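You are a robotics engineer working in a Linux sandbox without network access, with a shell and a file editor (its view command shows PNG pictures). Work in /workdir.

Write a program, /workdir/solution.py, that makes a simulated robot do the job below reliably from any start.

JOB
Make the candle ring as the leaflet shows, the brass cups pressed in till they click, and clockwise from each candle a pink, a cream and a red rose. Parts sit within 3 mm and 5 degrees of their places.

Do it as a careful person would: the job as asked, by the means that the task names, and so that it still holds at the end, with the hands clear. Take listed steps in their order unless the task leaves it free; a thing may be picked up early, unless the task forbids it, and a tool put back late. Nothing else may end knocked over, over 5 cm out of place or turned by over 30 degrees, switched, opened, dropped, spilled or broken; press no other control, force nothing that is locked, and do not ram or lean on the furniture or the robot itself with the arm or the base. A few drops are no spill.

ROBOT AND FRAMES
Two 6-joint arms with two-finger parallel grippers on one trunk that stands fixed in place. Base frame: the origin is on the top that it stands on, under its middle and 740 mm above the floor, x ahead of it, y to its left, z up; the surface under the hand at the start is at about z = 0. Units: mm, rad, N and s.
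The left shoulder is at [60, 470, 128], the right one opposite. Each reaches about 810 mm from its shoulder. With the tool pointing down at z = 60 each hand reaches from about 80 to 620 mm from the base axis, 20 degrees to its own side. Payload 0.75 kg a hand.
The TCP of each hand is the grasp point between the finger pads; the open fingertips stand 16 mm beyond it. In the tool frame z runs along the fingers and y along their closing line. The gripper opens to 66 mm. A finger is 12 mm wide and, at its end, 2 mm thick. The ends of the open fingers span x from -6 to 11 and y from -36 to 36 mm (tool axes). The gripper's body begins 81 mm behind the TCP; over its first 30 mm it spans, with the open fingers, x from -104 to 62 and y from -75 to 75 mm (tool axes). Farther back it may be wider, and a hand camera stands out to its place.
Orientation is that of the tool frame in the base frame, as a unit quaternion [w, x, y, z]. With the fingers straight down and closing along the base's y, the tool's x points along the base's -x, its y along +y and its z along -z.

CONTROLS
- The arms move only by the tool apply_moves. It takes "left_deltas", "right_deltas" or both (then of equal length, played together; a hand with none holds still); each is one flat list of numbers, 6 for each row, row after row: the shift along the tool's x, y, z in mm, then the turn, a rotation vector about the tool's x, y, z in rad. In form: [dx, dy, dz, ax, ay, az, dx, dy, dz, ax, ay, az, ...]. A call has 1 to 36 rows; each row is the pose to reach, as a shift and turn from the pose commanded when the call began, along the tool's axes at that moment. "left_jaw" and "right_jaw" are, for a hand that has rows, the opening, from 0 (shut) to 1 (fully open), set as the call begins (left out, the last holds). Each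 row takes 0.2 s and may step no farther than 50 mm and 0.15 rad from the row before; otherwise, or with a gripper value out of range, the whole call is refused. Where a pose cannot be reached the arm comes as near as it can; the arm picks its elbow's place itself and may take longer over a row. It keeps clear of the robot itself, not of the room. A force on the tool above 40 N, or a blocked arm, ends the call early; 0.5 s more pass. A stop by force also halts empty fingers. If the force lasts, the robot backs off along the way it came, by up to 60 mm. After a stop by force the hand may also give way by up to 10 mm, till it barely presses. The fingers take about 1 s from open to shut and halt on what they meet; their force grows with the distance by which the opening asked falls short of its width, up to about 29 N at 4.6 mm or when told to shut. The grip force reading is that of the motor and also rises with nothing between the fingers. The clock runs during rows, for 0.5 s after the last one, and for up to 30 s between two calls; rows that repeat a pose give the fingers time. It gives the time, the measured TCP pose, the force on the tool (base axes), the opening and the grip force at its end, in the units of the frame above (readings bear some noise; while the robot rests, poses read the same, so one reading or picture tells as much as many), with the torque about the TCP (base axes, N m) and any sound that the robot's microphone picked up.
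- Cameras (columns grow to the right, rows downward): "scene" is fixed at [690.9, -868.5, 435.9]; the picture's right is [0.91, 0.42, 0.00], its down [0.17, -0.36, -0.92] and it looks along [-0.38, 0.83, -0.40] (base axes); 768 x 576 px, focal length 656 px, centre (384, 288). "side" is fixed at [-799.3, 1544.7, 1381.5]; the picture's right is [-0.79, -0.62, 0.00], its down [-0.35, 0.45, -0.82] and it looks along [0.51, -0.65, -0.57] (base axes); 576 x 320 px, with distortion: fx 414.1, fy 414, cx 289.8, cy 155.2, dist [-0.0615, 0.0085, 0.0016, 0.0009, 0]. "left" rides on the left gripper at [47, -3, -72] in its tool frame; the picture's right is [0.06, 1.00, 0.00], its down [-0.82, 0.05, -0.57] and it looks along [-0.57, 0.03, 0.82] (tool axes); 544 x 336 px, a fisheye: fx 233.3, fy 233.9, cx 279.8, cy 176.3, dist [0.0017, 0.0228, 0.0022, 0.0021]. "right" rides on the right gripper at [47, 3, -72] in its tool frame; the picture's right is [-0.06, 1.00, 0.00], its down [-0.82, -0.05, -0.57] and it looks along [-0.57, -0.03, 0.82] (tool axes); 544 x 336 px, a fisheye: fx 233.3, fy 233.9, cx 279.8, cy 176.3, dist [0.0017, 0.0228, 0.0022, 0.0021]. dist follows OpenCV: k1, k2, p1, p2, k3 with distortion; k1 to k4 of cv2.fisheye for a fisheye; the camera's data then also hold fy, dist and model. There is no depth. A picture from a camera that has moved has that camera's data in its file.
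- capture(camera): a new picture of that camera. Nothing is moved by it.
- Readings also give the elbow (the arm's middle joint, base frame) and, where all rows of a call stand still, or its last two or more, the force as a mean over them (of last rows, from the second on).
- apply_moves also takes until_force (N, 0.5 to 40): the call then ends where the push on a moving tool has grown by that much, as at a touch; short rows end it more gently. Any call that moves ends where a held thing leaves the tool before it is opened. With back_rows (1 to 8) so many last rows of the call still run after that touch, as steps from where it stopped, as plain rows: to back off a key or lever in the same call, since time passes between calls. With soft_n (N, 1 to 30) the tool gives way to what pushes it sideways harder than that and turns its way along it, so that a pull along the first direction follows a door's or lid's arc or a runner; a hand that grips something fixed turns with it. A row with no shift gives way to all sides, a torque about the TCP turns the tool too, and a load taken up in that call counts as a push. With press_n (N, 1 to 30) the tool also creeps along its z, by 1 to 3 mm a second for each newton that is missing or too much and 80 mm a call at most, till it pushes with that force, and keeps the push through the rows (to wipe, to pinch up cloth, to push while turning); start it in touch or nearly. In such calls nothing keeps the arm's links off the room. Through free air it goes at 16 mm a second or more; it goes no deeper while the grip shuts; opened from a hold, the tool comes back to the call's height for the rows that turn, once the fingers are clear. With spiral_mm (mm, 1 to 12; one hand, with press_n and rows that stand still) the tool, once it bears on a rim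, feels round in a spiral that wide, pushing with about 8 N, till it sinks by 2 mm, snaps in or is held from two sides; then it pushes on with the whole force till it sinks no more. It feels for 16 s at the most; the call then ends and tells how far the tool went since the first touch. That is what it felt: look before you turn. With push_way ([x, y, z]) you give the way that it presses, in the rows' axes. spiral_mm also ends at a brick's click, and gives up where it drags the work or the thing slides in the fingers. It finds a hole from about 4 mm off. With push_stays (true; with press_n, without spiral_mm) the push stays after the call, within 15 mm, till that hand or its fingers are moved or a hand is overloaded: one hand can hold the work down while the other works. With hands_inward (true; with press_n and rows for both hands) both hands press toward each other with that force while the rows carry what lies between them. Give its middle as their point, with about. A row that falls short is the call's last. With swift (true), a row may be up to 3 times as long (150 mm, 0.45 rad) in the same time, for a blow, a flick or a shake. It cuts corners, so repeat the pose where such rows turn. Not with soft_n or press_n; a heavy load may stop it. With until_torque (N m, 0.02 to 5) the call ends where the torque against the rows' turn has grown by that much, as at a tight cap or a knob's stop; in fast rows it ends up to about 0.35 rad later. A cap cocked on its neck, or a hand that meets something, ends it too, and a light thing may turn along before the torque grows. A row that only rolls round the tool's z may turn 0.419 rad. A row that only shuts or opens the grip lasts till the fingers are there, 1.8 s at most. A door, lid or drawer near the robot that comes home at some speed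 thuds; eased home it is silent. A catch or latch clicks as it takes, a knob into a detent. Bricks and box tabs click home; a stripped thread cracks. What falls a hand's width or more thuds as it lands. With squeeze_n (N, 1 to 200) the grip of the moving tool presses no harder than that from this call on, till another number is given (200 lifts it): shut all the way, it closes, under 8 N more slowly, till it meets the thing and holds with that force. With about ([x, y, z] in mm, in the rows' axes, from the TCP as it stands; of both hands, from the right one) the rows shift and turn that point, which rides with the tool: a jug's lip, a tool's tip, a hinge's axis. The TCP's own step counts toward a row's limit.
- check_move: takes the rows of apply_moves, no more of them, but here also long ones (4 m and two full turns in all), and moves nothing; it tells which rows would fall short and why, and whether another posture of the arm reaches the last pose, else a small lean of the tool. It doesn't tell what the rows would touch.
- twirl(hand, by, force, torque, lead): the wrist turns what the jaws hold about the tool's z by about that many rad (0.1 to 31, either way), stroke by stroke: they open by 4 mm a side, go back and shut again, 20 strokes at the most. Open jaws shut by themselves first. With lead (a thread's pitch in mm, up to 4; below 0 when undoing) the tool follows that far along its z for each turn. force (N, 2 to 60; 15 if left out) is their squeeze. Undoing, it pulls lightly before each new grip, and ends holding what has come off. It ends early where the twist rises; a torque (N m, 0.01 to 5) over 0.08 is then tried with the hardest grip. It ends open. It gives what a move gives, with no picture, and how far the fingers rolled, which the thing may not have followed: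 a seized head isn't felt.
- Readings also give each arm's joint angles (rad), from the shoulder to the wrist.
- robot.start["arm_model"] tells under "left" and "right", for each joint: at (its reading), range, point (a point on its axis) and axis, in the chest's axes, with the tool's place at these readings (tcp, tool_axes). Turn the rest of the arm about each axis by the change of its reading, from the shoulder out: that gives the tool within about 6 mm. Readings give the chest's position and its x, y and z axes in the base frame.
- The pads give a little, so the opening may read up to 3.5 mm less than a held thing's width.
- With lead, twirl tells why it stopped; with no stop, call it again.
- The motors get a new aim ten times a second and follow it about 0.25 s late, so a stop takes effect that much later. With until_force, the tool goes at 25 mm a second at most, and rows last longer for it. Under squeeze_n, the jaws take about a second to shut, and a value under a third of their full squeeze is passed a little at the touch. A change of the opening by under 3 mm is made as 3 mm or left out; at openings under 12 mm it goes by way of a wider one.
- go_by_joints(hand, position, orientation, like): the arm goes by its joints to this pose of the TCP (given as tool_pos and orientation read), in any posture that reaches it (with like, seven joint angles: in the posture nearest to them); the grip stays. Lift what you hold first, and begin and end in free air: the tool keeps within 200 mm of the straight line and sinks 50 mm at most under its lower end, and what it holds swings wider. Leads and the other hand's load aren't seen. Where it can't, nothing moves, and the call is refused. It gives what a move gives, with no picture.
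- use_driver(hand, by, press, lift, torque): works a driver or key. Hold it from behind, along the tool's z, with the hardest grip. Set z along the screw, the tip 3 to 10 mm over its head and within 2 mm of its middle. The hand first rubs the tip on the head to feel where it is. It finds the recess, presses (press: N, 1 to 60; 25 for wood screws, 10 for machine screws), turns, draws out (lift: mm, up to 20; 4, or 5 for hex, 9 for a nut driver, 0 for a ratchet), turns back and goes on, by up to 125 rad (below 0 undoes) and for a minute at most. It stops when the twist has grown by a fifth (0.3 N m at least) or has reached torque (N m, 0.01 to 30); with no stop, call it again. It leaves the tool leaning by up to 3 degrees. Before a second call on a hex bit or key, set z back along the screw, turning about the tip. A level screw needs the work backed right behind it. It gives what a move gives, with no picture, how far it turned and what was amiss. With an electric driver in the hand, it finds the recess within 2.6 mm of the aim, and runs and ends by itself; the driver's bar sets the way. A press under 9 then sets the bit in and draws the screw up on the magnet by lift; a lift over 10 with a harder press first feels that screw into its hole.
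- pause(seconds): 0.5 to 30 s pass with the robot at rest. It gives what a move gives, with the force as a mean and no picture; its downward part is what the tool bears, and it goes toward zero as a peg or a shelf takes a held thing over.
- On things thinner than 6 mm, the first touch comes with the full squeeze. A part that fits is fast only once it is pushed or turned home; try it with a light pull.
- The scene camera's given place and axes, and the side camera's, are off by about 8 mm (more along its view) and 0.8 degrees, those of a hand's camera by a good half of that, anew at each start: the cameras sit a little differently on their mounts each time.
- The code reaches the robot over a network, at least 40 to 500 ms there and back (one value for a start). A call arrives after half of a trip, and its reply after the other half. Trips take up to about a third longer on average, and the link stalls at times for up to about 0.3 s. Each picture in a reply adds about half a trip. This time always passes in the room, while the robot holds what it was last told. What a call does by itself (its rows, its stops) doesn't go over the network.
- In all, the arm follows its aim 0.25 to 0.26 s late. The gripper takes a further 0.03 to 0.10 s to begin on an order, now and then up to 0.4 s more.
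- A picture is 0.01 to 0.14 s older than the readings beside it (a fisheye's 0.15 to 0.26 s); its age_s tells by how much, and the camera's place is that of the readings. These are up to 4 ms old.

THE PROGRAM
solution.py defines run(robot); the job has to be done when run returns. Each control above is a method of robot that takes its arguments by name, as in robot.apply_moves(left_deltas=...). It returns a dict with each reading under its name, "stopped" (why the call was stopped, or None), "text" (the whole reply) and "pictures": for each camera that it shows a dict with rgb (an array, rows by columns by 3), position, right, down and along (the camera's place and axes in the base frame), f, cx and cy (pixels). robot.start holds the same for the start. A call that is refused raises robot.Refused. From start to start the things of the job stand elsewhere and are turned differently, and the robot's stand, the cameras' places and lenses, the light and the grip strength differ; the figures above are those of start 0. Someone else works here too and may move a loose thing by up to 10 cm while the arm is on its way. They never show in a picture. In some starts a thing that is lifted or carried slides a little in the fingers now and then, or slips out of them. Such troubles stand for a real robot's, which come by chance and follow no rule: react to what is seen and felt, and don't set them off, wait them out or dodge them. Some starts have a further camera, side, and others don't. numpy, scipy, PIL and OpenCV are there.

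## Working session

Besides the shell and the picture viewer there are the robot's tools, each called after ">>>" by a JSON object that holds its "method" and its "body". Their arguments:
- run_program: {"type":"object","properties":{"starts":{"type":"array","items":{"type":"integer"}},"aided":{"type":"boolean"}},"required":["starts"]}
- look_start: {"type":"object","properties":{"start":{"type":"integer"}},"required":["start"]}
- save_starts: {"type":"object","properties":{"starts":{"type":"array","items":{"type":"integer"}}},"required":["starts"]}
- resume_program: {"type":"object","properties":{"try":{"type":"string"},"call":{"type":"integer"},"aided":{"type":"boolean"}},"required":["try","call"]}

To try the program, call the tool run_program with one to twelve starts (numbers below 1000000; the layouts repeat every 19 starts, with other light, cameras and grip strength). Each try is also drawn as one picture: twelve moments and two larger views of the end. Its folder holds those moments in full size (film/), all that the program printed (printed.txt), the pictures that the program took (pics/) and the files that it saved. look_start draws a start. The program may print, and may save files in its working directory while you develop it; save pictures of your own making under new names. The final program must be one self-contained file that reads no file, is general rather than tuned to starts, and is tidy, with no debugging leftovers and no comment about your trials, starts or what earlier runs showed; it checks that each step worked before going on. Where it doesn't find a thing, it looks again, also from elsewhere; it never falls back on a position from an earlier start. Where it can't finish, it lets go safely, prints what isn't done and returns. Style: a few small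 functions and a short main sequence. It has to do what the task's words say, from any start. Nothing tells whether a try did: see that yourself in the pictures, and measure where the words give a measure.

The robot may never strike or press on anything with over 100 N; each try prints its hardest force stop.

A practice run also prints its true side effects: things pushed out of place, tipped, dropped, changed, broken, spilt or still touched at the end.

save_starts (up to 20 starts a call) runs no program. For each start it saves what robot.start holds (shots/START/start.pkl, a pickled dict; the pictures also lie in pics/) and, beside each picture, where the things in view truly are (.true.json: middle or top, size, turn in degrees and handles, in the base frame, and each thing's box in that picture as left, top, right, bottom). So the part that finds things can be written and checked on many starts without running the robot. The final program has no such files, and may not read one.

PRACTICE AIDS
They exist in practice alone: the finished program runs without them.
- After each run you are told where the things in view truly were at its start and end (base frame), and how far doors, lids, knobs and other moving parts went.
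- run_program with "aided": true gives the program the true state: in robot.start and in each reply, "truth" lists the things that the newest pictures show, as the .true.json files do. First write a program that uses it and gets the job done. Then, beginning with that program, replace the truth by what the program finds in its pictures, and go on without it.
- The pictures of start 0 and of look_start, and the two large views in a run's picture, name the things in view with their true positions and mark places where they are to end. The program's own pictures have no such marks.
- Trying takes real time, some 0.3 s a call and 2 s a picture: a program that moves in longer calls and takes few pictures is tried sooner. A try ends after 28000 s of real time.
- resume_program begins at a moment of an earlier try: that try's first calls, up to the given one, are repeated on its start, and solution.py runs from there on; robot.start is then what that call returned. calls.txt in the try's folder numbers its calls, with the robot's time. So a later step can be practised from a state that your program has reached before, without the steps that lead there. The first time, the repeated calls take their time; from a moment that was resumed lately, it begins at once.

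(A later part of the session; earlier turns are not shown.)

```bash
cd /workdir/dev; cat m0_head.py m1_arm.py
```

```text
from itertools import product

import cv2
import numpy as np
from scipy import ndimage
from scipy.optimize import least_squares
from scipy.signal import fftconvolve
from scipy.spatial.distance import cdist
from scipy.spatial.transform import Rotation

EX, EY, EZ = np.eye(3)
inv = np.linalg.inv
norm = np.linalg.norm


class Trouble(Exception):
    pass


class Record:
    def __init__(self, **fields):
        self.__dict__.update(fields)


def unit(v):
    return np.asarray(v, float) / norm(v)


def rot(v):
    return cv2.Rodrigues(np.asarray(v, float))[0]


def rotvec(R):
    return Rotation.from_matrix(R).as_rotvec()


def pose(R, p):
    T = np.eye(4)
    T[:3, :3], T[:3, 3] = R, p
    return T


def motion(d):
    return pose(rot(d[3:]), d[:3])


def delta(A, B):
    D = inv(A) @ B
    return np.r_[D[:3, 3], rotvec(D[:3, :3])]


def shifted(T, v):
    return pose(T[:3, :3], T[:3, 3] + v)


def drawn_back(T, distance):
    return shifted(T, -distance * T[:3, 2])


def carry(T, points):
    return np.asarray(points, float) @ T[:3, :3].T + T[:3, 3]


def ramp(x, low, high):
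    return np.clip((x - low) / (high - low), 0, 1)


def heading(angle):
    return np.stack([np.cos(angle), np.sin(angle), 0 * angle], -1)


def spot(x, y, turn=0.0):
    return pose(rot(EZ * turn), [x, y, 0])


def along(p, axis, up=EZ):
    """A frame at p with its z along the axis and its x as near to up as can be."""
    axis = unit(axis)
    x = unit(up - axis * (axis @ up) + np.cross(axis, EY) * 1e-6)
    return pose(np.c_[x, np.cross(axis, x), axis], p)


def tool(p, azimuth=0.0, tilt=0.0, roll=0.0):
    """Tool pose whose fingers lean by tilt toward azimuth, the camera under them."""
    return pose(rot(EZ * azimuth) @ rot(EY * (np.pi - tilt)) @ rot(EZ * roll), p)


SIDE = {"left": 1.0, "right": -1.0}
JOINT_LOW = np.array([-2.9, -1.7, 0.1, -2.9, 0.15, -2.9])
JOINT_HIGH = np.array([2.9, 1.17, 3.0, 2.9, 2.14, 2.9])
UPPER_ARM, FOREARM, HAND = np.array([59.55, 0.0, 300.0]), 300.0, 199.7


def shoulder(side):
    return np.array([60.0, 470.0 * SIDE[side], 128.0])


def chain(side, q):
    """Tool pose, joint axes and the points shoulder, elbow and wrist."""
    s = -SIDE[side]
    R1 = rot(EZ * s * q[0])
    R2 = R1 @ rot(EY * q[1])
    R3 = R2 @ rot(EY * q[2])
    R4 = R3 @ rot(EZ * s * q[3])
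    R5 = R4 @ rot(EY * q[4])
    R6 = R5 @ rot(EZ * s * q[5])
    elbow = shoulder(side) + R2 @ UPPER_ARM
    wrist = elbow + R3[:, 2] * FOREARM
    axes = np.array([s * EZ, R1[:, 1], R1[:, 1], s * R3[:, 2], R4[:, 1], s * R5[:, 2]])
    return pose(R6, wrist + R6[:, 2] * HAND), axes, np.array([shoulder(side), elbow, wrist])


def fk(side, q):
    return chain(side, q)[0]


def ik(side, T):
    s = -SIDE[side]
    w = T[:3, 3] - T[:3, 2] * HAND - shoulder(side)
    a, b, d = norm(UPPER_ARM), FOREARM, norm(w)
    yaw = np.arctan2(w[1], w[0])
    upper = np.arctan2(np.hypot(w[0], w[1]), w[2]) - np.arccos(np.clip((a * a + d * d - b * b) / (2 * a * d), -1, 1))
    fore = upper + np.pi - np.arccos(np.clip((a * a + b * b - d * d) / (2 * a * b), -1, 1))
    lean = upper - np.arctan2(UPPER_ARM[0], UPPER_ARM[2])
    M = (rot(EZ * yaw) @ rot(EY * fore)).T @ T[:3, :3]
    return np.array([s * yaw, lean, fore - lean, s * np.arctan2(M[1, 2], M[0, 2]),
                     np.arccos(np.clip(M[2, 2], -1, 1)), s * np.arctan2(M[2, 1], -M[2, 0])])


def within_limits(q):
    return q[2] > 0.45 and np.all(q > JOINT_LOW) and np.all(q < JOINT_HIGH)


# Hue, its leeway (both in degrees) and the least and greatest saturation, with the table as neutral.
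COLOURS = {"rosy": (-27, 33, .17, 9), "cream": (76, 20, .06, .27), "brass": (76, 21, .19, 9), "green": (106, 12, .2, 9),
           "leaf": (137, 19, .14, 9), "wood": (52, 24, .07, .3)}


class View:
    """A hand camera's picture, with the camera's true pose T."""

    def __init__(self, picture):
        self.rgb = picture["rgb"]
        self.f = np.array([picture["f"], picture["fy"]])
        self.centre = np.array([picture["cx"], picture["cy"]])
        self.k = picture["dist"]
        U, _, V = np.linalg.svd(np.array([picture["right"], picture["down"], picture["along"]]).T)
        self.T = self.read = pose(U @ V, picture["position"])

    def bend(self, a):
        b = a * a
        return a * (1 + b * (self.k[0] + b * (self.k[1] + b * (self.k[2] + b * self.k[3]))))

    def pixels(self, points, T=None):
        T = self.T if T is None else T
        C = (points - T[:3, 3]) @ T[:3, :3]
        r = np.hypot(C[..., 0], C[..., 1]) + 1e-9
        return C[..., :2] * (self.bend(np.arctan2(r, C[..., 2])) / r)[..., None] * self.f + self.centre

    def rays(self, uv):
        m = (np.asarray(uv, float) - self.centre) / self.f
        r = np.hypot(m[..., 0], m[..., 1]) + 1e-9
        angles = np.linspace(0, 1.6, 800)
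        a = np.interp(r, self.bend(angles), angles)
        return np.concatenate([m * (np.sin(a) / r)[..., None], np.cos(a)[..., None]], -1) @ self.T[:3, :3].T

    def sample(self, image, points):
        uv = self.pixels(points.reshape(-1, 3)).astype(np.float32)
        rows = np.pad(uv, [(0, -len(uv) % 256), (0, 0)]).reshape(-1, 256, 2)
        values = cv2.remap(image, rows, None, cv2.INTER_LINEAR).reshape(rows.size // 2, -1)
        return values[:len(uv)].reshape(points.shape[:-1] + image.shape[2:])

    def maps(self, *names):
        """How much each pixel shows each of the named things, from 0 to 1."""
        tint, level = self.arm.tint, float(self.arm.level)
        r, g, b = cv2.split(np.minimum(self.rgb / tint, 255 / tint.max()).astype(np.float32))
        strength, hue = cv2.cartToPolar((r - g) / (r + g + level / 16), (g - b) / (g + b + level / 16), angleInDegrees=True)
        light = np.maximum(r, g) / level

        def one(name):
            if name == "light":
                return 2.5 * np.log(light + .2)
            if name == "wax":
                return 6 * np.log((g + b) / level + .4)
            if name == "stem":
                return cv2.morphologyEx(one("green"), cv2.MORPH_TOPHAT, np.ones((17, 17)))
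            if name == "white":
                return np.clip(28 * (b - g) / (g + b + 1), -1, 1) * ramp(strength, .12, .08) * ramp(light, .35, .5)
            if name == "scene":
                fingers = self.arm.fingers if self.gap > 62 else 0
                return np.maximum(ramp(light, .25, .33), ramp(strength, .12, .2)) * (1 - fingers)
            if name == "clear":
                return one("scene") * (1 - cv2.dilate(one("green") - one("stem"), np.ones((3, 3))))
            if name.startswith("not "):
                return 1 - one(name[4:])
            middle, leeway, low, high = COLOURS[name]
            return (ramp(abs((hue - middle + 180) % 360 - 180), leeway + 5, leeway - 5)
                    * ramp(strength, low * .65, low * 1.35) * ramp(strength, high * 1.15, high * .85))

        return np.dstack([one(name) for name in names]).astype(np.float32)


def grid(centre, half, step, z):
    a = np.arange(-half, half + step / 2, step)
    X, Y = np.meshgrid(centre[0] + a, centre[1] - a)
    return np.stack([X, Y, np.full_like(X, z)], -1)


ERROR_SPREAD = np.r_[np.radians([.5, .5, .5, 3.5, 2, 3]), np.radians([.05, .08, .2, .15]),
                     4, 4, 7, np.radians([.4, .4, .4]), 5, 2, 1, np.radians([.25, .25, .25])]
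STIFFNESS = np.array([100, 250, 300, 125, 125, 100])
JOINT_SETS = np.array(list(np.ndindex(*[2] * 6)))


def gravity_load(side, q):
    """Torque of the arm's weight on the shoulder, elbow, forearm and wrist joints, in N m."""
    T, axes, (base, elbow, wrist) = chain(side, q)
    hand, fore = carry(T, [-12, 0, -110]), (elbow + wrist) / 2
    levers = [.8 * .7 * (elbow - base) + .75 * (fore - base) + .7 * (hand - base),
              .75 * (fore - elbow) + .7 * (hand - elbow), .7 * (hand - wrist), .7 * (hand - wrist)]
    return np.array([.00981 * (a[1] * d[0] - a[0] * d[1]) for a, d in zip(axes[1:5], levers)])


class Arm:
    """One arm, commanded in true poses."""

    def __init__(self, link, side):
        self.link, self.side = link, side
        self.error = np.zeros(len(ERROR_SPREAD))
        self.held = None
        self.aim = self.reading()
        self.mount = inv(self.aim) @ View(link.last["pictures"][side]).read

    def reading(self):
        w, x, y, z = self.link.last[self.side + "_orientation"]
        return pose(Rotation.from_quat([x, y, z, w]).as_matrix(), self.link.last[self.side + "_tool_pos"])

    def joints(self):
        return ik(self.side, self.reading())

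    def gap(self):
        return self.link.last[self.side + "_finger_gap"]

    def stand(self, error):
        centre = pose(np.eye(3), shoulder(self.side))
        return centre @ motion(error[16:22]) @ inv(centre)

    def bent(self, load, error):
        return error[:6] + np.r_[0, error[6:10] * load, 0]

    def true_pose(self, q):
        return self.stand(self.error) @ fk(self.side, q + self.bent(gravity_load(self.side, q), self.error))

    def joints_for(self, T):
        q = ik(self.side, inv(self.stand(self.error)) @ T)
        return q - self.bent(gravity_load(self.side, q), self.error)

    def here(self):
        return self.true_pose(self.joints())

    def jacobian(self, q, point):
        T, axes, (base, elbow, wrist) = chain(self.side, q)
        return np.c_[np.cross(axes, carry(T, point) - [base, base, elbow, wrist, wrist, wrist]), axes].T

    def poses(self, view, error):
        """Where the tool and the camera were when the picture was taken, given the arm's errors."""
        T = self.stand(error) @ fk(self.side, view.q + self.bent(view.load, error))
        return T, T @ self.mount @ motion(error[10:16])

    def locate(self, view):
        view.tool, view.T = self.poses(view, self.error)

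    def look(self):
        self.link.call("pause", seconds=.8)
        view = View(self.link.call("capture", camera=self.side)["pictures"][self.side])
        view.arm, view.gap = self, self.gap()
        view.q = ik(self.side, view.read @ inv(self.mount))
        view.load = gravity_load(self.side, view.q)
        self.locate(view)
        return view

    def sync(self):
        """Give the arm an absolute aim, so that the commanded pose is known exactly."""
        self.aim = self.reading()
        x, y, z, w = Rotation.from_matrix(self.aim[:3, :3]).as_quat()
        self.link.call("go_by_joints", hand=self.side, position=self.aim[:3, 3].tolist(), orientation=[w, x, y, z],
                       like=self.link.last[self.side + "_joint angles"])

    def send(self, aims, jaw=None, **options):
        """Play joint aims as rows, split where a step would be too long."""
        rows = []
        for q in aims:
            A, B = rows[-1] if rows else self.aim, fk(self.side, q)
            d = delta(A, B)
            n = int(max(norm(d[:3]) / 48, norm(d[3:]) / .145)) + 1
            rows += [A @ motion(d * k / n) for k in range(1, n + 1)]
        if jaw is not None:
            options[self.side + "_jaw"] = float(np.clip(jaw / 66, 0, 1))
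        for k in range(0, len(rows), 36):
            part = rows[k:k + 36]
            options[self.side + "_deltas"] = np.concatenate([delta(self.aim, T) for T in part]).tolist()
            reply = self.link.call("apply_moves", **options)
            self.aim = part[-1]
            if reply["stopped"] or "out of reach" in reply["text"]:
                self.sync()
            if reply["stopped"]:
                raise Trouble(f"the {self.side} arm stopped: {reply['stopped']}")

    def allows(self, joints):
        """Whether the robot, which keeps well away from its own body, lets the arm go to the first of these joint angles."""
        T = fk(self.side, joints[0])
        inward = min((np.array([shoulder(self.side), [0, 0, 0]]) - T[:3, 3]) * [1, 1, 0], key=norm)
        if norm(inward) > 220 or T[2, 3] > 150:
            return True
        path = [fk(self.side, q) for q in [*np.linspace(self.joints(), joints[-1], 6), joints[0]]] + [shifted(T, 4 * unit(inward))]
        text = self.link.call("check_move", **{self.side + "_deltas": np.concatenate([delta(self.aim, X) for X in path]).tolist()})["text"]
        if "every" not in text: note("   check", T[:3, 3], text[:120])
        return f"{len(path)} (" not in text

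    def aim_for(self, q, way):
        """The aim that holds the joints at q against sag and, moving the given way, friction."""
        load = gravity_load(self.side, q)
        sag = np.array([0, 4 + 3 * load[0], 5, 8 * load[2], 2 + 8 * load[3], 0]) / 1000
        band = np.array([2.5, 8.5 + 1.7 * abs(load[0]), 7.5, 3, 3.5, 3]) / 1000
        return q - sag + way * band

    def follow(self, path, extra=0, **options):
        """Run along a joint path and come to rest at its end."""
        ways = np.clip(np.diff(path, axis=0, prepend=[self.joints()]) / 3e-4, -1, 1)
        aims = [self.aim_for(q, way) + extra for q, way in zip(path, ways)]
        self.send([*aims, aims[-1], self.aim_for(path[-1], np.zeros(6))], **options)

    def settle(self, T, point=(0, 0, 0), within=1.0, upright=.4, tries=6):
        """Correct till a point that rides with the tool is where the pose T would put it."""
        weights, trim = np.array([1, 1, upright, 35, 35, 35]), np.zeros((2, 6))
        for _ in range(tries):
            q, now = self.joints(), self.here()
            miss = np.r_[carry(T, point) - carry(now, point), now[:3, :3] @ delta(now, T)[3:]] * weights
            if _ > 4: note("   settle", miss / weights * [1, 1, 1, 57, 57, 57])
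            if norm(miss) < within:
                break
            J = self.jacobian(q, point) * weights[:, None]
            steps = [np.linalg.solve((J * used).T @ (J * used) + 64 * np.eye(6), (J * used).T @ miss) for used in JOINT_SETS]
            step = min(steps, key=lambda s: norm(miss - J @ s) ** 2 + norm(J * (s != 0) * .0015) ** 2)
            if not step.any():
                break
            ways = np.array([step < 0, step > 0])
            self.follow([q + step], extra=(trim * ways).sum(0))
            trim += .7 * ways * np.clip(q + step - self.joints(), -.004, .004)

    def push_down(self, T, point, force):
        """Aim at the pose T, and beyond it by as much as the soft joints yield under this force."""
        q = self.joints_for(T)
        torque = self.jacobian(q, point)[2] * -force / 1000
        aim, now = self.aim_for(q, np.clip(torque * 5, -1, 1)) + torque / STIFFNESS, ik(self.side, self.aim)
        self.send([now + (aim - now) * share for share in (.25, .5, .75, 1, 1, 1)])

    def swing(self, *stops, **options):
        """Go by the joints through the given joint positions."""
        path = [self.joints()]
        for a, b in zip([path[0], *stops], stops):
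            n = int(max(np.abs(b - a).max() / .13, norm((fk(self.side, a) - fk(self.side, b))[:3, 3]) / 40)) + 2
            path += [a + (b - a) * (1 - np.cos(np.pi * k / n)) / 2 for k in range(1, n + 1)]
        self.follow(path[1:], **options)

    def grip(self, gap, **options):
        """Set the jaw and wait till the fingers have stopped."""
        for _ in range(4):
            before = self.gap()
            self.link.call("apply_moves", **{self.side + "_deltas": [0.0] * 6, self.side + "_jaw": gap / 66}, **options)
            if abs(self.gap() - gap) < 1.5 or abs(self.gap() - before) < 1:
                break
        return self.gap()

    def line(self, *stops, step=25):
        """Go in straight lines through the given poses."""
        path = []
        for A, B in zip([self.here(), *stops], stops):
            d = delta(A, B)
            n = int(max(norm(d[:3]) / step, norm(d[3:]) / .1)) + 1
            path += [self.joints_for(A @ motion(d * k / n)) for k in range(1, n + 1)]
        self.follow(path)

    def back_off(self, distance):
        """Draw the hand back along its fingers, as far as the joints allow."""
        for far in range(distance, 0, -8):
            if within_limits(self.joints_for(T := drawn_back(self.here(), far))):
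                return self.line(T, step=15)


class Link:
    """The robot, with its last readings kept."""

    def __init__(self, robot):
        self.robot, self.last, self.clicks = robot, robot.start, 0

    def call(self, name, **arguments):
        reply = getattr(self.robot, name)(**arguments)
        if "time" in reply:
            self.last = reply
            self.clicks += any("snap" in line or "click" in line for line in reply["text"].splitlines() if "heard" in line)
        return reply
```

```bash
cd /workdir/dev; cat m2_ring.py m3_fit.py m3z_kinds.py m4_room.py
```

```text
HOLE_CIRCLE, RING_TOP = 95.0, 36.0


def hole_at(ring, k):
    """Hole k of a ring (x, y, turn), counted clockwise from a cup's hole."""
    a = ring[2] - np.asarray(k) * np.pi / 6
    return np.stack([ring[0] + HOLE_CIRCLE * np.cos(a), ring[1] + HOLE_CIRCLE * np.sin(a), RING_TOP + 0 * a], -1)


def mossness(rgb):
    r, g, b = np.moveaxis(rgb.astype(np.float32), -1, 0)
    return ramp((g - b) / (g + b + 12), .2, .4) * ramp((g - r) / (g + r + 12), 0, .05)


def annulus(inner, outer):
    n = int(outer) + 1
    d = np.hypot(*np.mgrid[-n:n + 1, -n:n + 1])
    kernel = ((d >= inner) & (d <= outer)).astype(np.float32)
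    return kernel / kernel.sum()


def spots_in_moss(view, centre, half):
    points = grid(centre, half, 1.0, RING_TOP)
    moss = view.sample(mossness(view.rgb), points)
    score = cv2.filter2D(moss, -1, annulus(10, 14)) - cv2.filter2D(moss, -1, annulus(0, 7))
    return points[(score > .6) & (score == ndimage.maximum_filter(score, 15))]


def rim_centre(view, p):
    """Middle of the hole's rim near p, or None."""
    green = view.rgb[..., 1].astype(np.float32) - view.rgb[..., 2]
    a = np.arange(40) * np.pi / 20
    spokes, radii = np.c_[np.cos(a), np.sin(a), 0 * a], np.arange(4.5, 11.3, .1)
    terms = np.c_[spokes[:, :2], np.ones(40), np.cos(2 * a), np.sin(2 * a)]
    for _ in range(3):
        S = view.sample(green, p + spokes[:, None] * radii[None, :, None])
        low, ends = np.median(S[:, :10]), S[:, -14:].mean(1)
        contrast = np.median(ends) - low
        seen = ends > low + .45 * contrast
        if contrast < 10 or seen.sum() < 20:
            return None
        edge = radii[0] + .1 * (1 - ramp(S, low + .25 * contrast, low + .75 * contrast)).sum(1)
        weight = seen * 1.0
        for _ in range(4):
            fit = np.linalg.lstsq(terms * weight[:, None], edge * weight, rcond=None)[0]
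            miss = edge - terms @ fit
            weight = seen / np.sqrt(1 + (miss / .3) ** 2)
        p = p + [fit[0], fit[1], 0]
    return p if (seen & (abs(miss) < .6)).sum() >= 32 and 6.5 < fit[2] < 9.5 else None


def sight_empty_ring(view):
    """Rough ring pose and the hole middles that one picture shows."""
    holes = [rim_centre(view, p) for p in spots_in_moss(view, (350, 0), 300)]
    holes = np.array([p for p in holes if p is not None])
    if len(holes) < 5:
        return None
    fit = least_squares(lambda c: norm(holes[:, :2] - c, axis=1) - HOLE_CIRCLE, holes[:, :2].mean(0), loss="cauchy", f_scale=3)
    holes = holes[abs(fit.fun) < 9]
    rim = holes[:, None] + np.array([[6, 0, 0], [0, 6, 0], [-6, 0, 0], [0, -6, 0]])
    dark = view.sample(view.rgb, rim)[..., 0].mean(1) < 1.1 * view.sample(view.rgb, 2 * rim - holes[:, None])[..., 0].mean(1)
    if len(holes) < 5 or not dark.any():
        return None
    angles = np.arctan2(*(holes[:, :2] - fit.x).T[::-1])
    return np.r_[fit.x, np.angle(np.exp(3j * angles[dark]).sum()) / 3], holes


def find_empty_ring(views):
    """The ring's rough pose and the marks (view, hole, where it shows) of its holes."""
    sights = [(view, *found) for view in views if (found := sight_empty_ring(view))]
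    if min(sum(view.arm.side == side for view, _, _ in sights) for side in SIDE) < 4:
        raise Trouble("the ring is not to be seen")
    ring = np.median([rough for _, rough, _ in sights], axis=0)
    ring[2] = np.angle(sum(np.exp(3j * rough[2]) for _, rough, _ in sights)) / 3
    marks = []
    for view, rough, holes in sights:
        rough[2] += np.round((ring[2] - rough[2]) * 1.5 / np.pi) * np.pi / 1.5
        marks += [(view, norm(p - hole_at(rough, np.arange(12)), axis=1).argmin(), p) for p in holes]
    return ring, marks


def adjust(arms, doubt, ring, marks):
    """Fit the ring's pose and both arms' errors, known with the covariance doubt, to the marks.

    Gives the new pose, errors and covariance, and by how many mm each mark is missed.
    """
    views = list(dict.fromkeys(view for view, _, _ in marks))
    holes = [np.array([hole for seen, hole, _ in marks if seen is view]) for view in views]
    pixels = np.array([view.pixels(p) for view, _, p in marks])
    scale = np.array([[norm(view.T[:3, 3] - p) / view.f[0]] for view, _, p in marks])
    noise = np.hypot(.3 * scale, [[.25 if hole % 4 else .5] for _, hole, _ in marks])
    known, leeway = np.array([arm.error for arm in arms]), np.linalg.cholesky(doubt)

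    def unpack(x):
        return ring + x[:3] * [8, 8, .08], known + (leeway @ x[3:]).reshape(2, -1) * ERROR_SPREAD

    def misses(x):
        where, errors = unpack(x)
        cameras = [view.arm.poses(view, errors[arms.index(view.arm)])[1] for view in views]
        return (np.concatenate([view.pixels(hole_at(where, k), T) for view, k, T in zip(views, holes, cameras)]) - pixels) * scale

    def costs(x):
        off = (misses(x) / noise).ravel()
        return np.r_[off / (1 + off ** 2 / 4) ** .25, x]

    fit = least_squares(costs, np.zeros(3 + known.size), method="lm")
    return *unpack(fit.x), leeway @ inv(fit.jac.T @ fit.jac)[3:, 3:] @ leeway.T, norm(misses(fit.x), axis=1)


def turned(*profile):
    """Surface points of a body of revolution about z, from (z, radius) pairs."""
    return np.concatenate([heading(np.arange(32) * np.pi / 16) * r + EZ * z for z, r in profile])


def outline(eye, points, spacing=1.5):
    """Points along the outline of a convex body seen from eye, and their outward normals."""
    d = points - eye
    w = unit(d.mean(0))
    u = unit(np.cross(w, [.3, .5, .1]))
    flat = d @ np.c_[u, np.cross(w, u)] * (norm(d.mean(0)) / (d @ w))[:, None]
    a = cv2.convexHull(flat.astype(np.float32), returnPoints=False)[:, 0]
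    b = np.roll(a, -1)
    ends = np.r_[0, np.cumsum(norm(flat[b] - flat[a], axis=1))]
    at = np.interp(np.arange(0, ends[-1], spacing), ends, np.arange(len(ends)))
    a, b = a[at.astype(int)], b[at.astype(int)]
    normals = np.cross(d[b], d[a])
    return points[a] + (points[b] - points[a]) * (at % 1)[:, None], normals / (norm(normals, axis=1)[:, None] + 1e-9)


def silhouette(eye, bodies):
    """The outline of one or more convex bodies, without the stretches that another of them covers."""
    outlines = [outline(eye, points) for points in bodies.reshape(-1, *bodies.shape[-2:])]
    X, N = map(np.concatenate, zip(*outlines))
    free = np.all([((X + N - eye) @ normals.T).max(1) > 0 for _, normals in outlines], axis=0)
    return X[free], N[free]


def find_edges(view, maps, points, normals, reach, either_way):
    """Along each normal: where the first map falls, how clearly, and whether the second lets it be seen."""
    step = max(.25, reach / 16)
    width = max(3, int(max(1.5, norm(points[0] - view.T[:3, 3]) / 130) / step))
    s = np.arange(-int(reach / step) - width, int(reach / step) + width + 1) * step
    values, seen = np.moveaxis(view.sample(maps, points[:, None] + normals[:, None] * s[None, :, None]), -1, 0).copy()
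    fall = cv2.filter2D(values, -1, np.r_[np.ones(width), 0, -np.ones(width)][None] / width)
    seen = cv2.erode(seen, np.ones((1, 2 * width + 1)))
    fall, s = (seen * (abs(fall) if either_way else fall))[:, width:-width], s[width:-width]
    best = (fall * np.exp(-(s / reach) ** 2)).argmax(1)
    near = (abs(s - s[best][:, None]) < width * step) * np.maximum(fall, 0) ** 2
    return (near * s).sum(1) / (near.sum(1) + 1e-9), ramp(fall.max(1), .2, .6), seen[:, seen.shape[1] // 2]


def fit_outline(views, pieces, T, spread, reaches=(8, 5, 3, 2, 1.5, 1.5)):
    """Move a body's pose T till its outlines lie on the pictures' edges; spread is how far it may be off.

    Also gives, for each picture and piece, the share of the outline that agrees and the share that is in sight.
    """
    start, count = T, len(views) * len(pieces)
    hold = np.diag(np.r_[spread, [.04] * count] ** -2.0)
    maps = {(view, name): view.maps(name, "clear" if name == "stem" else "scene") for view in views for name in {piece[0] for piece in pieces}}
    for reach in reaches:
        marks = []
        for swell, (view, (name, points, rough)) in zip(np.eye(count), product(views, pieces)):
            X, N = silhouette(view.T[:3, 3], carry(T, points))
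            edges = find_edges(view, maps[view, name], X, N, reach + rough, name == "wax")
            x, n = carry(inv(T), X), N @ T[:3, :3]
            marks.append(np.c_[n, np.cross(x, n), np.outer(((x - x.mean(0)) * n).sum(1), swell), np.transpose(edges),
                               np.hypot(rough, norm(X - view.T[:3, 3], axis=1) / 400)])
        J, (shift, clear, seen, noise) = np.concatenate(marks)[:, :-4], np.concatenate(marks)[:, -4:].T
        step = np.zeros(6 + count)
        for _ in range(6):
            weight = clear / noise ** 2 / 8 / (1 + ((shift - J @ step) / (noise + reach / 6)) ** 2) ** 2
            step = np.linalg.solve((J.T * weight) @ J + hold, (J.T * weight) @ shift + hold[:, :6] @ delta(T, start))
        T = T @ motion(step[:6])
    agree = clear * (abs(shift - J @ step) < np.minimum(2.5 * noise, 3))
    shares = [part.mean(0) for part in np.split(np.c_[agree, seen], np.cumsum([len(m) for m in marks])[:-1])]
    return T, *np.transpose(shares).reshape(2, len(views), -1)


# A part's frame has its origin in the middle of the body's base; its z points down when the part is in place.
# pieces: what the pictures show of it. bulk: cylinders (from, to, radius) round it.
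# hold: how far behind the base it is gripped. pads: where that point may lie in the fingers.
# stem: where, before the base, the other hand holds it while the grip is changed.
# way_in: stations (height over the entry, shift, lean) that lead a close fit in edge first.
# entry, release, seat: the base's height over the ring where it starts to go in, is let go and comes to rest.
def rose(name, colour, step):
    head = turned((-40, 15), (-30, 18), (-16, 19), (-8, 16), (-3, 11), (0, 5))
    return Record(name=name + " rose", colour=colour, step=step, length=42, radius=20.5, spike=42,
                  pieces=[(colour, head, 1.5), ("stem", turned((8, 3), (41, 2.4), (42, 1.7)), 0)],
                  bulk=[(-42, -9, 20.5), (-9, 0, 13), (0, 42, 3)],
                  hold=22, pads=(4, 10), squeeze=6, stem=24, way_in=STRAIGHT, entry=42, release=25, seat=16)


STRAIGHT = np.array([(3, 0, 0), (-10, 0, 0)])
EDGE_FIRST = np.array([(6, 2.2, .25), (0, 2.2, .25), (-2.5, 0, .25), (-4.5, -1, .2), (-7.5, -.7, .1), (-11, 0, 0)])
LEAF = [[34, -1, -4.8], [27.7, -4.2, -4.6], [21, -4.4, -4.3], [16, -2, -4], [16, 3, -3.7], [17.9, 9.8, -3.4], [25.9, 11.3, -3.7], [30.4, 6.4, -4.2]]
WALL = np.array([[r * np.cos(a), r * np.sin(a), z] for a, r, z in product((0, np.pi / 8), (14.2, 16.7), (0, -16))])
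RED, CREAM, PINK = rose("red", "rosy", 3), rose("cream", "cream", 2), rose("pink", "rosy", 1)
CUP = Record(name="cup", colour="brass", step=0, length=28, radius=13, spike=22,
             pieces=[("brass", turned((-28, 13.5), (-26.5, 13.6), (0, 13)), 0), ("brass", turned((0, 3.5), (18, 3.5), (22, 2)), 0)],
             bulk=[(-28, 0, 13), (0, 22, 4)],
             hold=17, pads=(7, 10), squeeze=200, stem=14, way_in=STRAIGHT, entry=22, release=6, seat=0)
COLLAR = Record(name="collar", colour="leaf", step=0, length=16, radius=16.5, spike=0,
                pieces=[("leaf", np.array([body @ rot(EZ * k * np.pi / 4) for body in (LEAF, WALL, WALL @ rot(EZ * np.pi / 8)) for k in range(8)]), .4)],
                bulk=[(-16, 0, 16.5), (-6, -2, 34)],
                hold=13, pads=(11,), squeeze=8, stem=None, way_in=EDGE_FIRST, entry=28, release=4, seat=0)
CANDLE = Record(name="candle", colour="wax", step=0, length=110, radius=10, spike=0,
                pieces=[("wax", turned((-110, 1.5), (-100, 10), (0, 10)), 0), ("wax", turned((0, 10)), 0)],
                bulk=[(-110, 0, 10)],
                hold=75, pads=(4,), squeeze=12, stem=-15, way_in=EDGE_FIRST * [1, -1, 1], entry=28, release=8, seat=5)
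STEPS = [(kind, hole + kind.step) for kind in (CUP, COLLAR, RED, CREAM, PINK, CANDLE) for hole in (0, 4, 8)]


def solid(T, low, high, radius=0, half=(0, 0), hollow=0):
    """A box, cylinder or ring that reaches from low to high along the z of T."""
    return inv(T @ motion([0, 0, (low + high) / 2, 0, 0, 0])), (*half, (high - low) / 2, hollow, radius)


def hand_balls(gap):
    """The gripper as balls (x, y, z, radius) in the tool frame."""
    balls = []
    for z, wide, thick in [(15, 4.5, 1), (11, 5, 2), (6, 5.5, 3.5), (0, 7, 5), (-10, 10, 7.5), (-22, 13, 10), (-40, 15, 14), (-58, 10, 15)]:
        balls += [(2.5 + x * wide, s * (gap / 2 + thick), z, thick) for x in (-1, 0, 1) for s in (-1, 1)]
    balls += [(2, y, -84, 22) for y in range(-60, 61, 20)]
    balls += [(x, y, z, 24) for x, z in [(-68, -122), (-98, -112), (-88, -140), (-30, -112)] for y in (-9, 9)]
    return np.array(balls + [(52, 0, -82, 16), (33, 0, -90, 16), (-8, 0, -120, 33), (0, 0, -160, 40), (0, 0, -200, 42)], float)


def arm_balls(arm, joints, gap, load=None):
    """Balls round the hand, its load and the arm's links, for each set of joint angles."""
    hand, t = hand_balls(gap), np.linspace(0, 1, 8)[1:-1, None]
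    for low, high, radius in load.kind.bulk if load else ():
        hand = np.r_[hand, [(*carry(load.T, EZ * z), radius) for z in np.arange(low, high, 14) + min(7, (high - low) / 2)]]
    balls = []
    for q in joints:
        _, _, (base, elbow, wrist) = chain(arm.side, q)
        links = np.r_[base + (elbow - base) * t[3:], [elbow], elbow + (wrist - elbow) * t]
        balls.append(np.r_[np.c_[carry(arm.true_pose(q), hand[:, :3]), hand[:, 3]], np.c_[links, np.full(len(links), 38)]])
    return np.array(balls)


class Room:
    """What an arm keeps clear of: solids, and with poses the other arm too, where it is and at those poses."""

    def __init__(self, solids, other=None, poses=None):
        self.frames, self.sizes = map(np.array, zip(*solids))
        self.balls = np.array([[0, 0, -999, 0]])
        if poses is not None:
            joints = [other.joints(), *map(other.joints_for, poses)]
            self.balls = np.concatenate(arm_balls(other, joints, other.gap(), other.held))

    def distance(self, points):
        flat = points.reshape(-1, 3)
        x, y, z = abs(self.frames[:, :3, :3] @ flat.T + self.frames[:, :3, 3:]).swapaxes(0, 1)
        hx, hy, hz, hollow, radius = self.sizes.T[..., None]
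        across, up = abs(np.hypot(np.maximum(x - hx, 0), np.maximum(y - hy, 0)) - hollow) - radius, z - hz
        solids = np.where((across > 0) & (up > 0), np.hypot(across, up), np.maximum(across, up)).min(0)
        return np.minimum(solids, (cdist(flat, self.balls[:, :3]) - self.balls[:, 3]).min(1)).reshape(points.shape[:-1])

    def clearance(self, arm, joints, gap, load=None):
        balls = arm_balls(arm, joints, gap, load)
        return self.distance(balls[..., :3]) - balls[..., 3]

    def choose(self, arm, options):
        """The best option (poses, gap, worth, enough) in reach; its clearance counts up to enough."""
        best = Record(merit=-np.inf, room=-np.inf)
        for option in sorted(options, key=lambda option: -option.worth - option.enough):
            if option.worth + option.enough <= best.merit:
                break
            if within_limits(ik(arm.side, option.poses[0])) and all(map(within_limits, joints := [*map(arm.joints_for, option.poses)])):
                option.room = min(self.clearance(arm, joints, option.gap).min(), option.enough)
                option.merit, option.arm = option.worth + option.room + 2 * min(option.room - 2, 0), arm
                if option.merit > best.merit and (option.room < -6 or arm.allows(joints)):
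                    best = option
        return best

    def travel(self, arm, T, jaw=None):
        """Go to the pose T by a way that touches nothing."""
        start, end = arm.joints(), arm.joints_for(T)
        gap = max(arm.gap(), jaw or 0)
        ends = self.clearance(arm, [start, end], gap, arm.held)
        best, random = (-np.inf, None), np.random.default_rng(0)
        for k in range(300):
            lift = np.array([0, -1, .3, 0, 0, 0]) * (.1 + k % 80 * .008)
            vias = [start + (end - start) * s + lift + random.normal(size=6) * (k % 120) * .004 for s in [(), (.5,), (0, 1), (0,), (1,)][k % 5]]
            stops = [*(np.clip(via, JOINT_LOW, JOINT_HIGH) for via in vias), end]
            path = np.concatenate([np.linspace(a, b, int(abs(b - a).max() / .06) + 3) for a, b in zip([start, *stops], stops)])
            wanted = np.minimum(*(room + 20 * norm(path - q, axis=1)[:, None] for room, q in zip(ends, (start, end)))) - 2
            spare = (self.clearance(arm, path, gap, arm.held) - np.minimum(wanted, 18)).min()
            best = max(best, (spare, stops), key=lambda way: way[0])
            if best[0] >= -k / 30:
                break
        if k > 30: note("   travel", arm.side, ends.min(1), k, best[0])
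        if best[0] < -15:
            raise Trouble(f"no free way for the {arm.side} arm")
        arm.swing(*best[1], jaw=jaw)
        if norm(delta(T, arm.here())[:3]) > 30:
            raise Trouble(f"the {arm.side} arm fell short")
```

```bash
cd /workdir/dev; cat m5_see.py m6_bench.py
```

```text
def balance(arm, views):
    """Learn a camera's colour cast and exposure from the table, and where its open fingers stand."""
    pictures = np.array([view.rgb for view in views if view.arm is arm])
    table = pictures[:, :200:4, 60:480:4].reshape(-1, 3).astype(float)
    fair = table[(table.min(1) > 50) & (table.max(1) < 250)]
    arm.tint, arm.level = np.median(fair / fair[:, 1:2], axis=0), np.percentile(table[:, 1], 75)
    arm.trust = .25 if arm.level > 250 else 1.0
    dark = np.sort(pictures[..., 1], axis=0)[-2] < .7 * arm.level
    arm.fingers = cv2.dilate(dark.astype(np.float32), np.ones((5, 5)))


def vote(views, names, points, hidden_by=None):
    """For each name and point, the share of the views that show that thing there."""
    flat = points.reshape(-1, 3).astype(np.float32)
    sums = np.zeros((len(flat), len(names) + 1), np.float32)
    for view in views:
        distance = cdist(flat, view.T[None, :3, 3]).astype(np.float32)
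        near = np.flatnonzero(distance < 560)
        if len(near):
            seen = view.maps("scene") * (view.maps("not " + hidden_by) if hidden_by else 1) * view.arm.trust
            shown = view.sample(np.dstack([view.maps(*names) * seen, seen]), flat[near])
            sums[near] += shown * ramp(distance[near], 620, 200) ** 2
    return (sums[:, :-1] / (sums[:, -1:] + .1)).T.reshape(len(names), *points.shape[:-1])


def lattice(low, high, step):
    return np.stack(np.meshgrid(*[np.arange(a, b + 1e-3, step) for a, b in zip(low, high)], indexing="ij"), -1)


def ball_mean(volume, step, inner, outer):
    n = int(outer / step)
    d = norm(lattice([-n] * 3, [n] * 3, 1), axis=-1) * step
    kernel = ((d >= inner) & (d <= outer)).astype(np.float32)
    return fftconvolve(np.pad(volume, n, "edge"), kernel / kernel.sum(), "valid")


def peaks(score, least, apart):
    found = np.argwhere((score > least) & (score == ndimage.maximum_filter(score, apart)))
    return sorted(map(tuple, found), key=lambda at: -score[at])


def best_views(views, p, count=6):
    """The nearest pictures that show the point."""
    def worth(view):
        return view.sample(view.maps("scene"), p + turned((0, 25))).mean() * view.arm.trust / norm(view.T[:3, 3] - p)

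    near = sorted(views, key=lambda view: norm(view.T[:3, 3] - p))[:24]
    return sorted(near, key=worth, reverse=True)[:count]


def fit_part(views, kind, guesses, spread):
    """The best of the guessed poses, fitted to the pictures, with how well it agrees."""
    parts = []
    for guess in guesses:
        T, agree, seen = fit_outline(views, kind.pieces, guess, spread)
        sunk = -min(carry(T, points)[..., 2].min() for _, points, _ in kind.pieces)
        score = (agree.sum(0) / (seen.sum(0) + .3)).mean() - .05 * max(sunk - 3, 0)
        parts.append(Record(kind=kind, T=T, score=score - .15 * (T[2, 2] > .8), agree=agree.sum(1) / (seen.sum(1) + .1)))
        if parts[-1].score > .7:
            break
    return max(parts, key=lambda part: part.score)


def spike_directions(views, kind, centre):
    """The likeliest ways in which the stem or spike stands out from a part's body."""
    colour = "brass" if kind is CUP else "green"
    thin = vote(views, [colour], lattice(centre - 66, centre + 66, 3), kind.colour if kind.colour != colour else None)[0] ** 2
    thin = ndimage.gaussian_filter(thin, .7) - ndimage.gaussian_filter(thin, 2.5)
    up = np.linspace(-1, 1, 1500)
    ways = heading(np.arange(1500) * 2.39996) * np.sqrt(1 - up ** 2)[:, None] + EZ * up[:, None]
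    line = ways[:, None] * (kind.length / 2 + np.linspace(.15, .9, 10) * kind.spike)[:, None]
    score = ndimage.map_coordinates(thin, (line.T + 66) / 3, order=1).mean(0) * (1 - .6 * np.maximum(up, 0)) + .03 * (up < -.99)
    score[line[:, -1, 2] + centre[2] < -2] = -1
    for _ in range(3):
        way = ways[score.argmax()]
        score[ways @ way > .85] = -1
        yield way


def kind_by_colour(views, centre):
    r, g, b = sum(view.sample(view.rgb, centre + turned((-5, 8), (5, 8))).mean(0) / view.arm.tint for view in views)
    return RED if r > 3 * g else PINK if b > g else CUP if b < .6 * g else CREAM


def find_spiked(views, kinds, points, volume):
    """Roses or cups: round blobs of their colour, each with its stem or spike."""
    size, z = max(kinds[0].radius, 15), points[..., 2]
    blob = (ball_mean(volume, 5, 0, size - 3) - ball_mean(volume, 5, size + 3, size + 10)) * (z > kinds[0].radius - 4) * (z < 80)
    for at in peaks(blob, .25, 7)[:12]:
        centre = points[at]
        near = best_views(views, centre)
        if (kind := kind_by_colour(near, centre)) in kinds:
            guesses = (along(centre + way * kind.length / 2, way) for way in spike_directions(near, kind, centre))
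            part = fit_part(near, kind, guesses, [8, 8, 8, .3, .3, .01])
            part.score += blob[at]
            yield part


def find_collars(views, points, volume):
    kernel = np.pad(annulus(3.4, 5.4), 3) - np.pad(annulus(0, 2), 6) / 2 - annulus(7.4, 8.5) / 2
    score = ndimage.convolve(volume, kernel[..., None], mode="nearest") * (points[..., 2] >= 0) * (points[..., 2] < 50)
    for at in peaks(score, .3, 11)[:6]:
        near, a = best_views(views, points[at]), np.arange(96) * np.pi / 48
        tips = vote(near, ["leaf"], points[at] + np.array([[[27]], [[29]], [[31]]]) * heading(a))[0]
        turn = np.angle((tips * np.exp(8j * a)).sum()) / 8
        guesses = [along(points[at] + up * EZ * -4, -up * EZ, heading(turn + up * .07)) for up in (1, -1)]
        part = fit_part(near, COLLAR, guesses, [6, 6, 6, .1, .1, .1])
        part.score += score[at]
        yield part


def find_candles(views, block):
    """Candles that stand in the block."""
    points = carry(block, lattice((-BLOCK[0], -BLOCK[1], BLOCK[2]), BLOCK, 1.0)[:, :, 0])
    wood = vote(views, ["wood"], points)[0]
    score = cv2.filter2D(wood, -1, np.pad(annulus(0, 9), 7) * -1 + annulus(12, 16))
    for at in peaks(score, .25, 41)[:3]:
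        foot = points[at] * [1, 1, 0] + EZ * 6
        part = fit_part(best_views(views, points[at], 8), CANDLE, [along(foot, -EZ)], [3, 3, .3, .01, .01, .01])
        part.score += score[at]
        yield part


def middle(part):
    return carry(part.T, [0, 0, -part.kind.length / 2])


def find_parts(views, low, high, block):
    """All parts between two corners of the table, the surest first."""
    points = lattice((*low, -10), (*high, 100), 5)
    *spiked, leaf = vote(views, ["brass", "rosy", "cream", "leaf"], points)
    found = [part for kinds, volume in zip(([CUP], [RED, PINK], [CREAM]), spiked) for part in find_spiked(views, kinds, points, volume)]
    found += [*find_collars(views, points, leaf), *find_candles(views, block)]
    parts = []
    for part in sorted(found, key=lambda part: -part.score):
        if all(norm(middle(part) - middle(other)) > .8 * (part.kind.radius + other.kind.radius) for other in parts):
            parts.append(part)
    return parts


TABLE = np.array([(-70, -640), (700, 620)])
RACK, BLOCK, LEAFLET = (100, 100, 25), (57, 97, 28), (20, 215, 4)


def find_plate(views, colour, size, leeway, beside=None):
    """Where a rectangle of this colour, half length, half width and height lies, turned by up to leeway degrees."""
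    points = lattice((*TABLE[0], size[2]), (*TABLE[1], size[2]), 3)[:, :, 0]
    image = vote(views, [colour], points)[0] * (beside.distance(points) > 10 if beside else 1)
    n = int(np.hypot(*size[:2]) / 3) + 6
    offsets, best = lattice((-n, -n), (n, n), 1) * 3, (-1, None)
    for turn in np.radians(np.arange(-leeway, leeway, 1.5)):
        beyond = (abs(offsets @ rot(EZ * turn)[:2, :2]) - size[:2]).max(-1)
        inside, border = ramp(beyond, 1.5, -1.5), ramp(abs(beyond - 7), 8.5, 5.5)
        score = cv2.filter2D(image, -1, inside / inside.sum() - border / border.sum(), borderType=cv2.BORDER_REPLICATE)
        if score.max() > best[0]:
            best = score.max(), spot(*points.reshape(-1, 3)[score.argmax(), :2], turn)
    note("plate", colour, best[0])
    return best[1]


VIEWPOINTS = [(300, 160, 260, -2.2, .3), (170, 50, 250, -1.9, -.2), (320, 40, 190, -1.2, .1), (400, 0, 200, -1.0, .45),
              (250, 110, 260, -1.2, .1), (330, 120, 230, -.7, -.1), (190, 90, 220, -.5, -.4), (200, 70, 220, .7, -.3),
              (450, 240, 190, .7, -.3), (480, 190, 200, 1.2, -.5), (210, 170, 200, .5, -.5), (220, 250, 190, -1.0, -.4),
              (260, 60, 200, -2.0, -.1), (180, 160, 190, -2.4, 0), (240, 450, 200, -1.8, -.4), (380, 440, 220, -1.8, -.4),
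              (460, 420, 200, -1.5, -.4), (320, 410, 280, -2.7, -.5), (230, 480, 250, -1.7, -.6), (390, 420, 300, .8, -.1)]
ROBOT = [solid(spot(0, 0), 0, 400, 52)] + [solid(spot(60, y), 0, *size) for y in (470, -470) for size in ((170, 70), (20, 112))]
TURNS = np.arange(24) * np.pi / 12


class Bench:
    """The arms, and what is known of the things before them."""

    def __init__(self, robot):
        link = Link(robot)
        self.arms = left, right = Arm(link, "left"), Arm(link, "right")
        left.other, right.other = right, left
        self.ring, self.loose, self.placed = None, [], []
        self.furniture = [solid(spot(0, 0), 0, 125, 3000), solid(pose(rot(EY * .5), [500, 190, 0]), 0, 350, 0, (3, 300))]
        self.doubt = np.eye(2 * len(ERROR_SPREAD))
        self.random = np.random.default_rng(1)

    def seat(self, kind, hole):
        return Record(kind=kind, T=along(hole_at(self.ring, hole) + EZ * kind.seat, -EZ))

    def room(self, arm, floor=45, but=None, other_at=None):
        parts = self.loose + [self.seat(*step) for step in self.placed]
        solids = [solid(part.T, *size) for part in parts if part is not but for size in part.kind.bulk]
        if self.ring is not None:
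            solids.append(solid(spot(*self.ring), 0, RING_TOP, 26, hollow=94))
        return Room([solid(spot(0, 0), -200, floor, 3000), *ROBOT, *self.furniture, *solids], arm.other, other_at)

    def go(self, arm, T, jaw=None):
        self.room(arm, other_at=()).travel(arm, T, jaw)

    def park(self, arm):
        T = tool([290, 400 * SIDE[arm.side], 270])
        if norm(delta(arm.here(), T)[:3]) > 30:
            self.go(arm, T)

    def look_at(self, arm, p, way, slant, distance=150, other_at=()):
        """A picture of the point from a free place, at about this slant from the vertical, along or against the way."""
        room, options = self.room(arm, other_at=other_at), []
        for turn, zenith, far in product(TURNS, slant + np.array([0, -.2, .15, -.45]), distance + np.array([0, 40, 90])):
            sight = heading(turn) * np.sin(zenith) - EZ * np.cos(zenith)
            T = tool(p - sight * far, turn, zenith - .35) @ pose(np.eye(3), -arm.mount[:3, 3])
            free = min(room.distance(p - sight * np.arange(45, far, 15)[:, None]).min(), 12)
            worth = 2 * free + 20 * abs(heading(turn) @ way) - 25 * abs(zenith - slant) - far / 12 + self.random.random()
            options.append(Record(poses=[T], gap=66, worth=worth - norm(T[:3, 3] - shoulder(arm.side)) / 100, enough=25))
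        best = room.choose(arm, options)
        if best.room < 8:
            raise Trouble("no place to look from")
        self.go(arm, best.poses[0], jaw=66)
        return arm.look()

    def survey(self, shake=0):
        """Look at the whole table with both hands, and find everything on it."""
        views = []
        for arm in self.arms:
            self.park(arm.other)
            s, room = SIDE[arm.side], self.room(arm, 125, other_at=())
            for x, y, z, turn, tilt in VIEWPOINTS + self.random.normal(size=(len(VIEWPOINTS), 5)) * [12, 12, 0, .15, .05] * shake:
                T = tool([x, y * s, z], turn * s, tilt)
                if room.choose(arm, [Record(poses=[T], gap=66, worth=0, enough=20)]).room > 8:
                    room.travel(arm, T, jaw=66)
                    views.append(arm.look())
            self.park(arm)
            balance(arm, views)
        if not (self.fit_ring(views, *find_empty_ring(views)) if self.ring is None else self.track_ring(views)):
            raise Trouble("the ring is not to be seen")
        self.take_stock(views)

    def take_stock(self, views):
        rack = solid(find_plate(views, "white", RACK, 45), 0, RACK[2], 0, RACK[:2])
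        block, leaflet = find_plate(views, "wood", BLOCK, 90), find_plate(views, "white", LEAFLET, 45, Room([rack]))
        self.furniture = [rack, solid(block, 0, BLOCK[2], 0, BLOCK[:2]), solid(spot(leaflet[0, 3] + 395, 0), 0, 900, 0, (200, 2000)),
                          solid(leaflet @ motion([-21, 0, 0, 0, .52, 0]) @ spot(50, 0), 0, 330, 0, (53, 215))]
        taken = [middle(self.seat(*step)) for step in self.placed]
        self.loose = []
        for part in find_parts(views, *TABLE, block):
            missing = 3 - sum(kind is part.kind for kind in [*(kind for kind, _ in self.placed), *(part.kind for part in self.loose)])
            if all(norm(middle(part) - p) > 28 for p in taken) and part.score > (.3 if missing > 0 else .8):
                self.loose.append(part)
        note("loose", *[f"{part.kind.name} {middle(part).round()} {part.score:.2f};" for part in self.loose])

    def kinds_at(self, hole):
        return [kind for kind, k in self.placed if k == hole]

    def landmark(self, view, p, hole):
        """Where the picture shows this hole, by its rim or its cup."""
        if norm(view.T[:3, 3] - p) > 340 or unit(view.T[:3, 3] - p)[2] < .45:
            return None
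        if not self.kinds_at(hole):
            return rim_centre(view, p)
        if CUP in self.kinds_at(hole):
            brass = turned((-28, 13.5), (-26.5, 13.6), (-15 * (COLLAR in self.kinds_at(hole)), 13.1))
            T, agree, _ = fit_outline([view], [("brass", brass, 0)], along(p, -EZ), [5, 5, .01, .001, .001, .001], (5, 3, 2, 1.5))
            return T[:3, 3] if agree > .45 else None

    def search_ring(self, views):
        """The ring's rough pose, from the pattern of its holes and of the parts in them."""
        points = grid(self.ring, 250, 2, RING_TOP)
        moss, light = vote(views, ["green", "light"], points)
        kernel = annulus(5, 7) - np.pad(annulus(0, 3.5), 4)
        empty, dark = np.maximum(cv2.filter2D(moss, -1, kernel), 0), ramp(cv2.filter2D(light, -1, kernel), -.3, .1)
        images = [empty * (1 - dark if hole % 4 else dark) for hole in range(12)]
        for kind, hole in self.placed:
            if kind.spike:
                images[hole] = cv2.filter2D(vote(views, [kind.colour], points + EZ * (kind.seat + 22))[0], -1, annulus(0, 6))
        best = (0, self.ring)
        for turn in self.ring[2] + np.arange(-105, 105) * .03:
            steps = np.round(hole_at([0, 0, turn], np.arange(12)) / 2).astype(int)
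            score = sum(np.roll(image, (y, -x), (0, 1)) for image, (x, y, _) in zip(images, steps)) - .1 * abs(turn - self.ring[2])
            best = max(best, (score.max(), np.r_[points.reshape(-1, 3)[score.argmax(), :2], turn]), key=lambda found: found[0])
        return best[1]

    def fit_ring(self, views, ring, marks, least=2):
        """Take over the ring's pose and the arms' errors that suit the marks, if enough of them agree."""
        if len(marks) < least:
            return False
        ring, errors, doubt, misses = adjust(self.arms, self.doubt, ring, marks)
        note("   ring", least, "".join("%x" % hole for _, hole, _ in marks[:16]), self.ring is not None and (ring - self.ring) * [1, 1, 100], "miss", misses[:16].round(1))
        if np.mean(misses < 2) < .6 or len({hole for (_, hole, _), miss in zip(marks, misses) if miss < 2}) < least:
            return False
        self.ring, self.doubt = ring, doubt
        self.arms[0].error, self.arms[1].error = errors
        for view in views:
            view.arm.locate(view)
        return True

    def marks(self, views, ring):
        return [(view, hole, p) for view in views for hole in range(12) if (p := self.landmark(view, hole_at(ring, hole), hole)) is not None]

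    def track_ring(self, views):
        """Follow the ring, which lies loose; tells whether it was seen."""
        return (self.fit_ring(views, self.ring, self.marks(views, self.ring))
                or self.fit_ring(views, ring := self.search_ring(views), self.marks(views, ring), 3))

    def overview(self, arm):
        """Two pictures of the whole ring, which is found anew in them."""
        views = [self.look_at(arm, np.r_[self.ring[:2], RING_TOP], way, .3, 230) for way in (EX, EY)]
        if not self.track_ring(views):
            raise Trouble("the ring is not to be seen")
        return views
```

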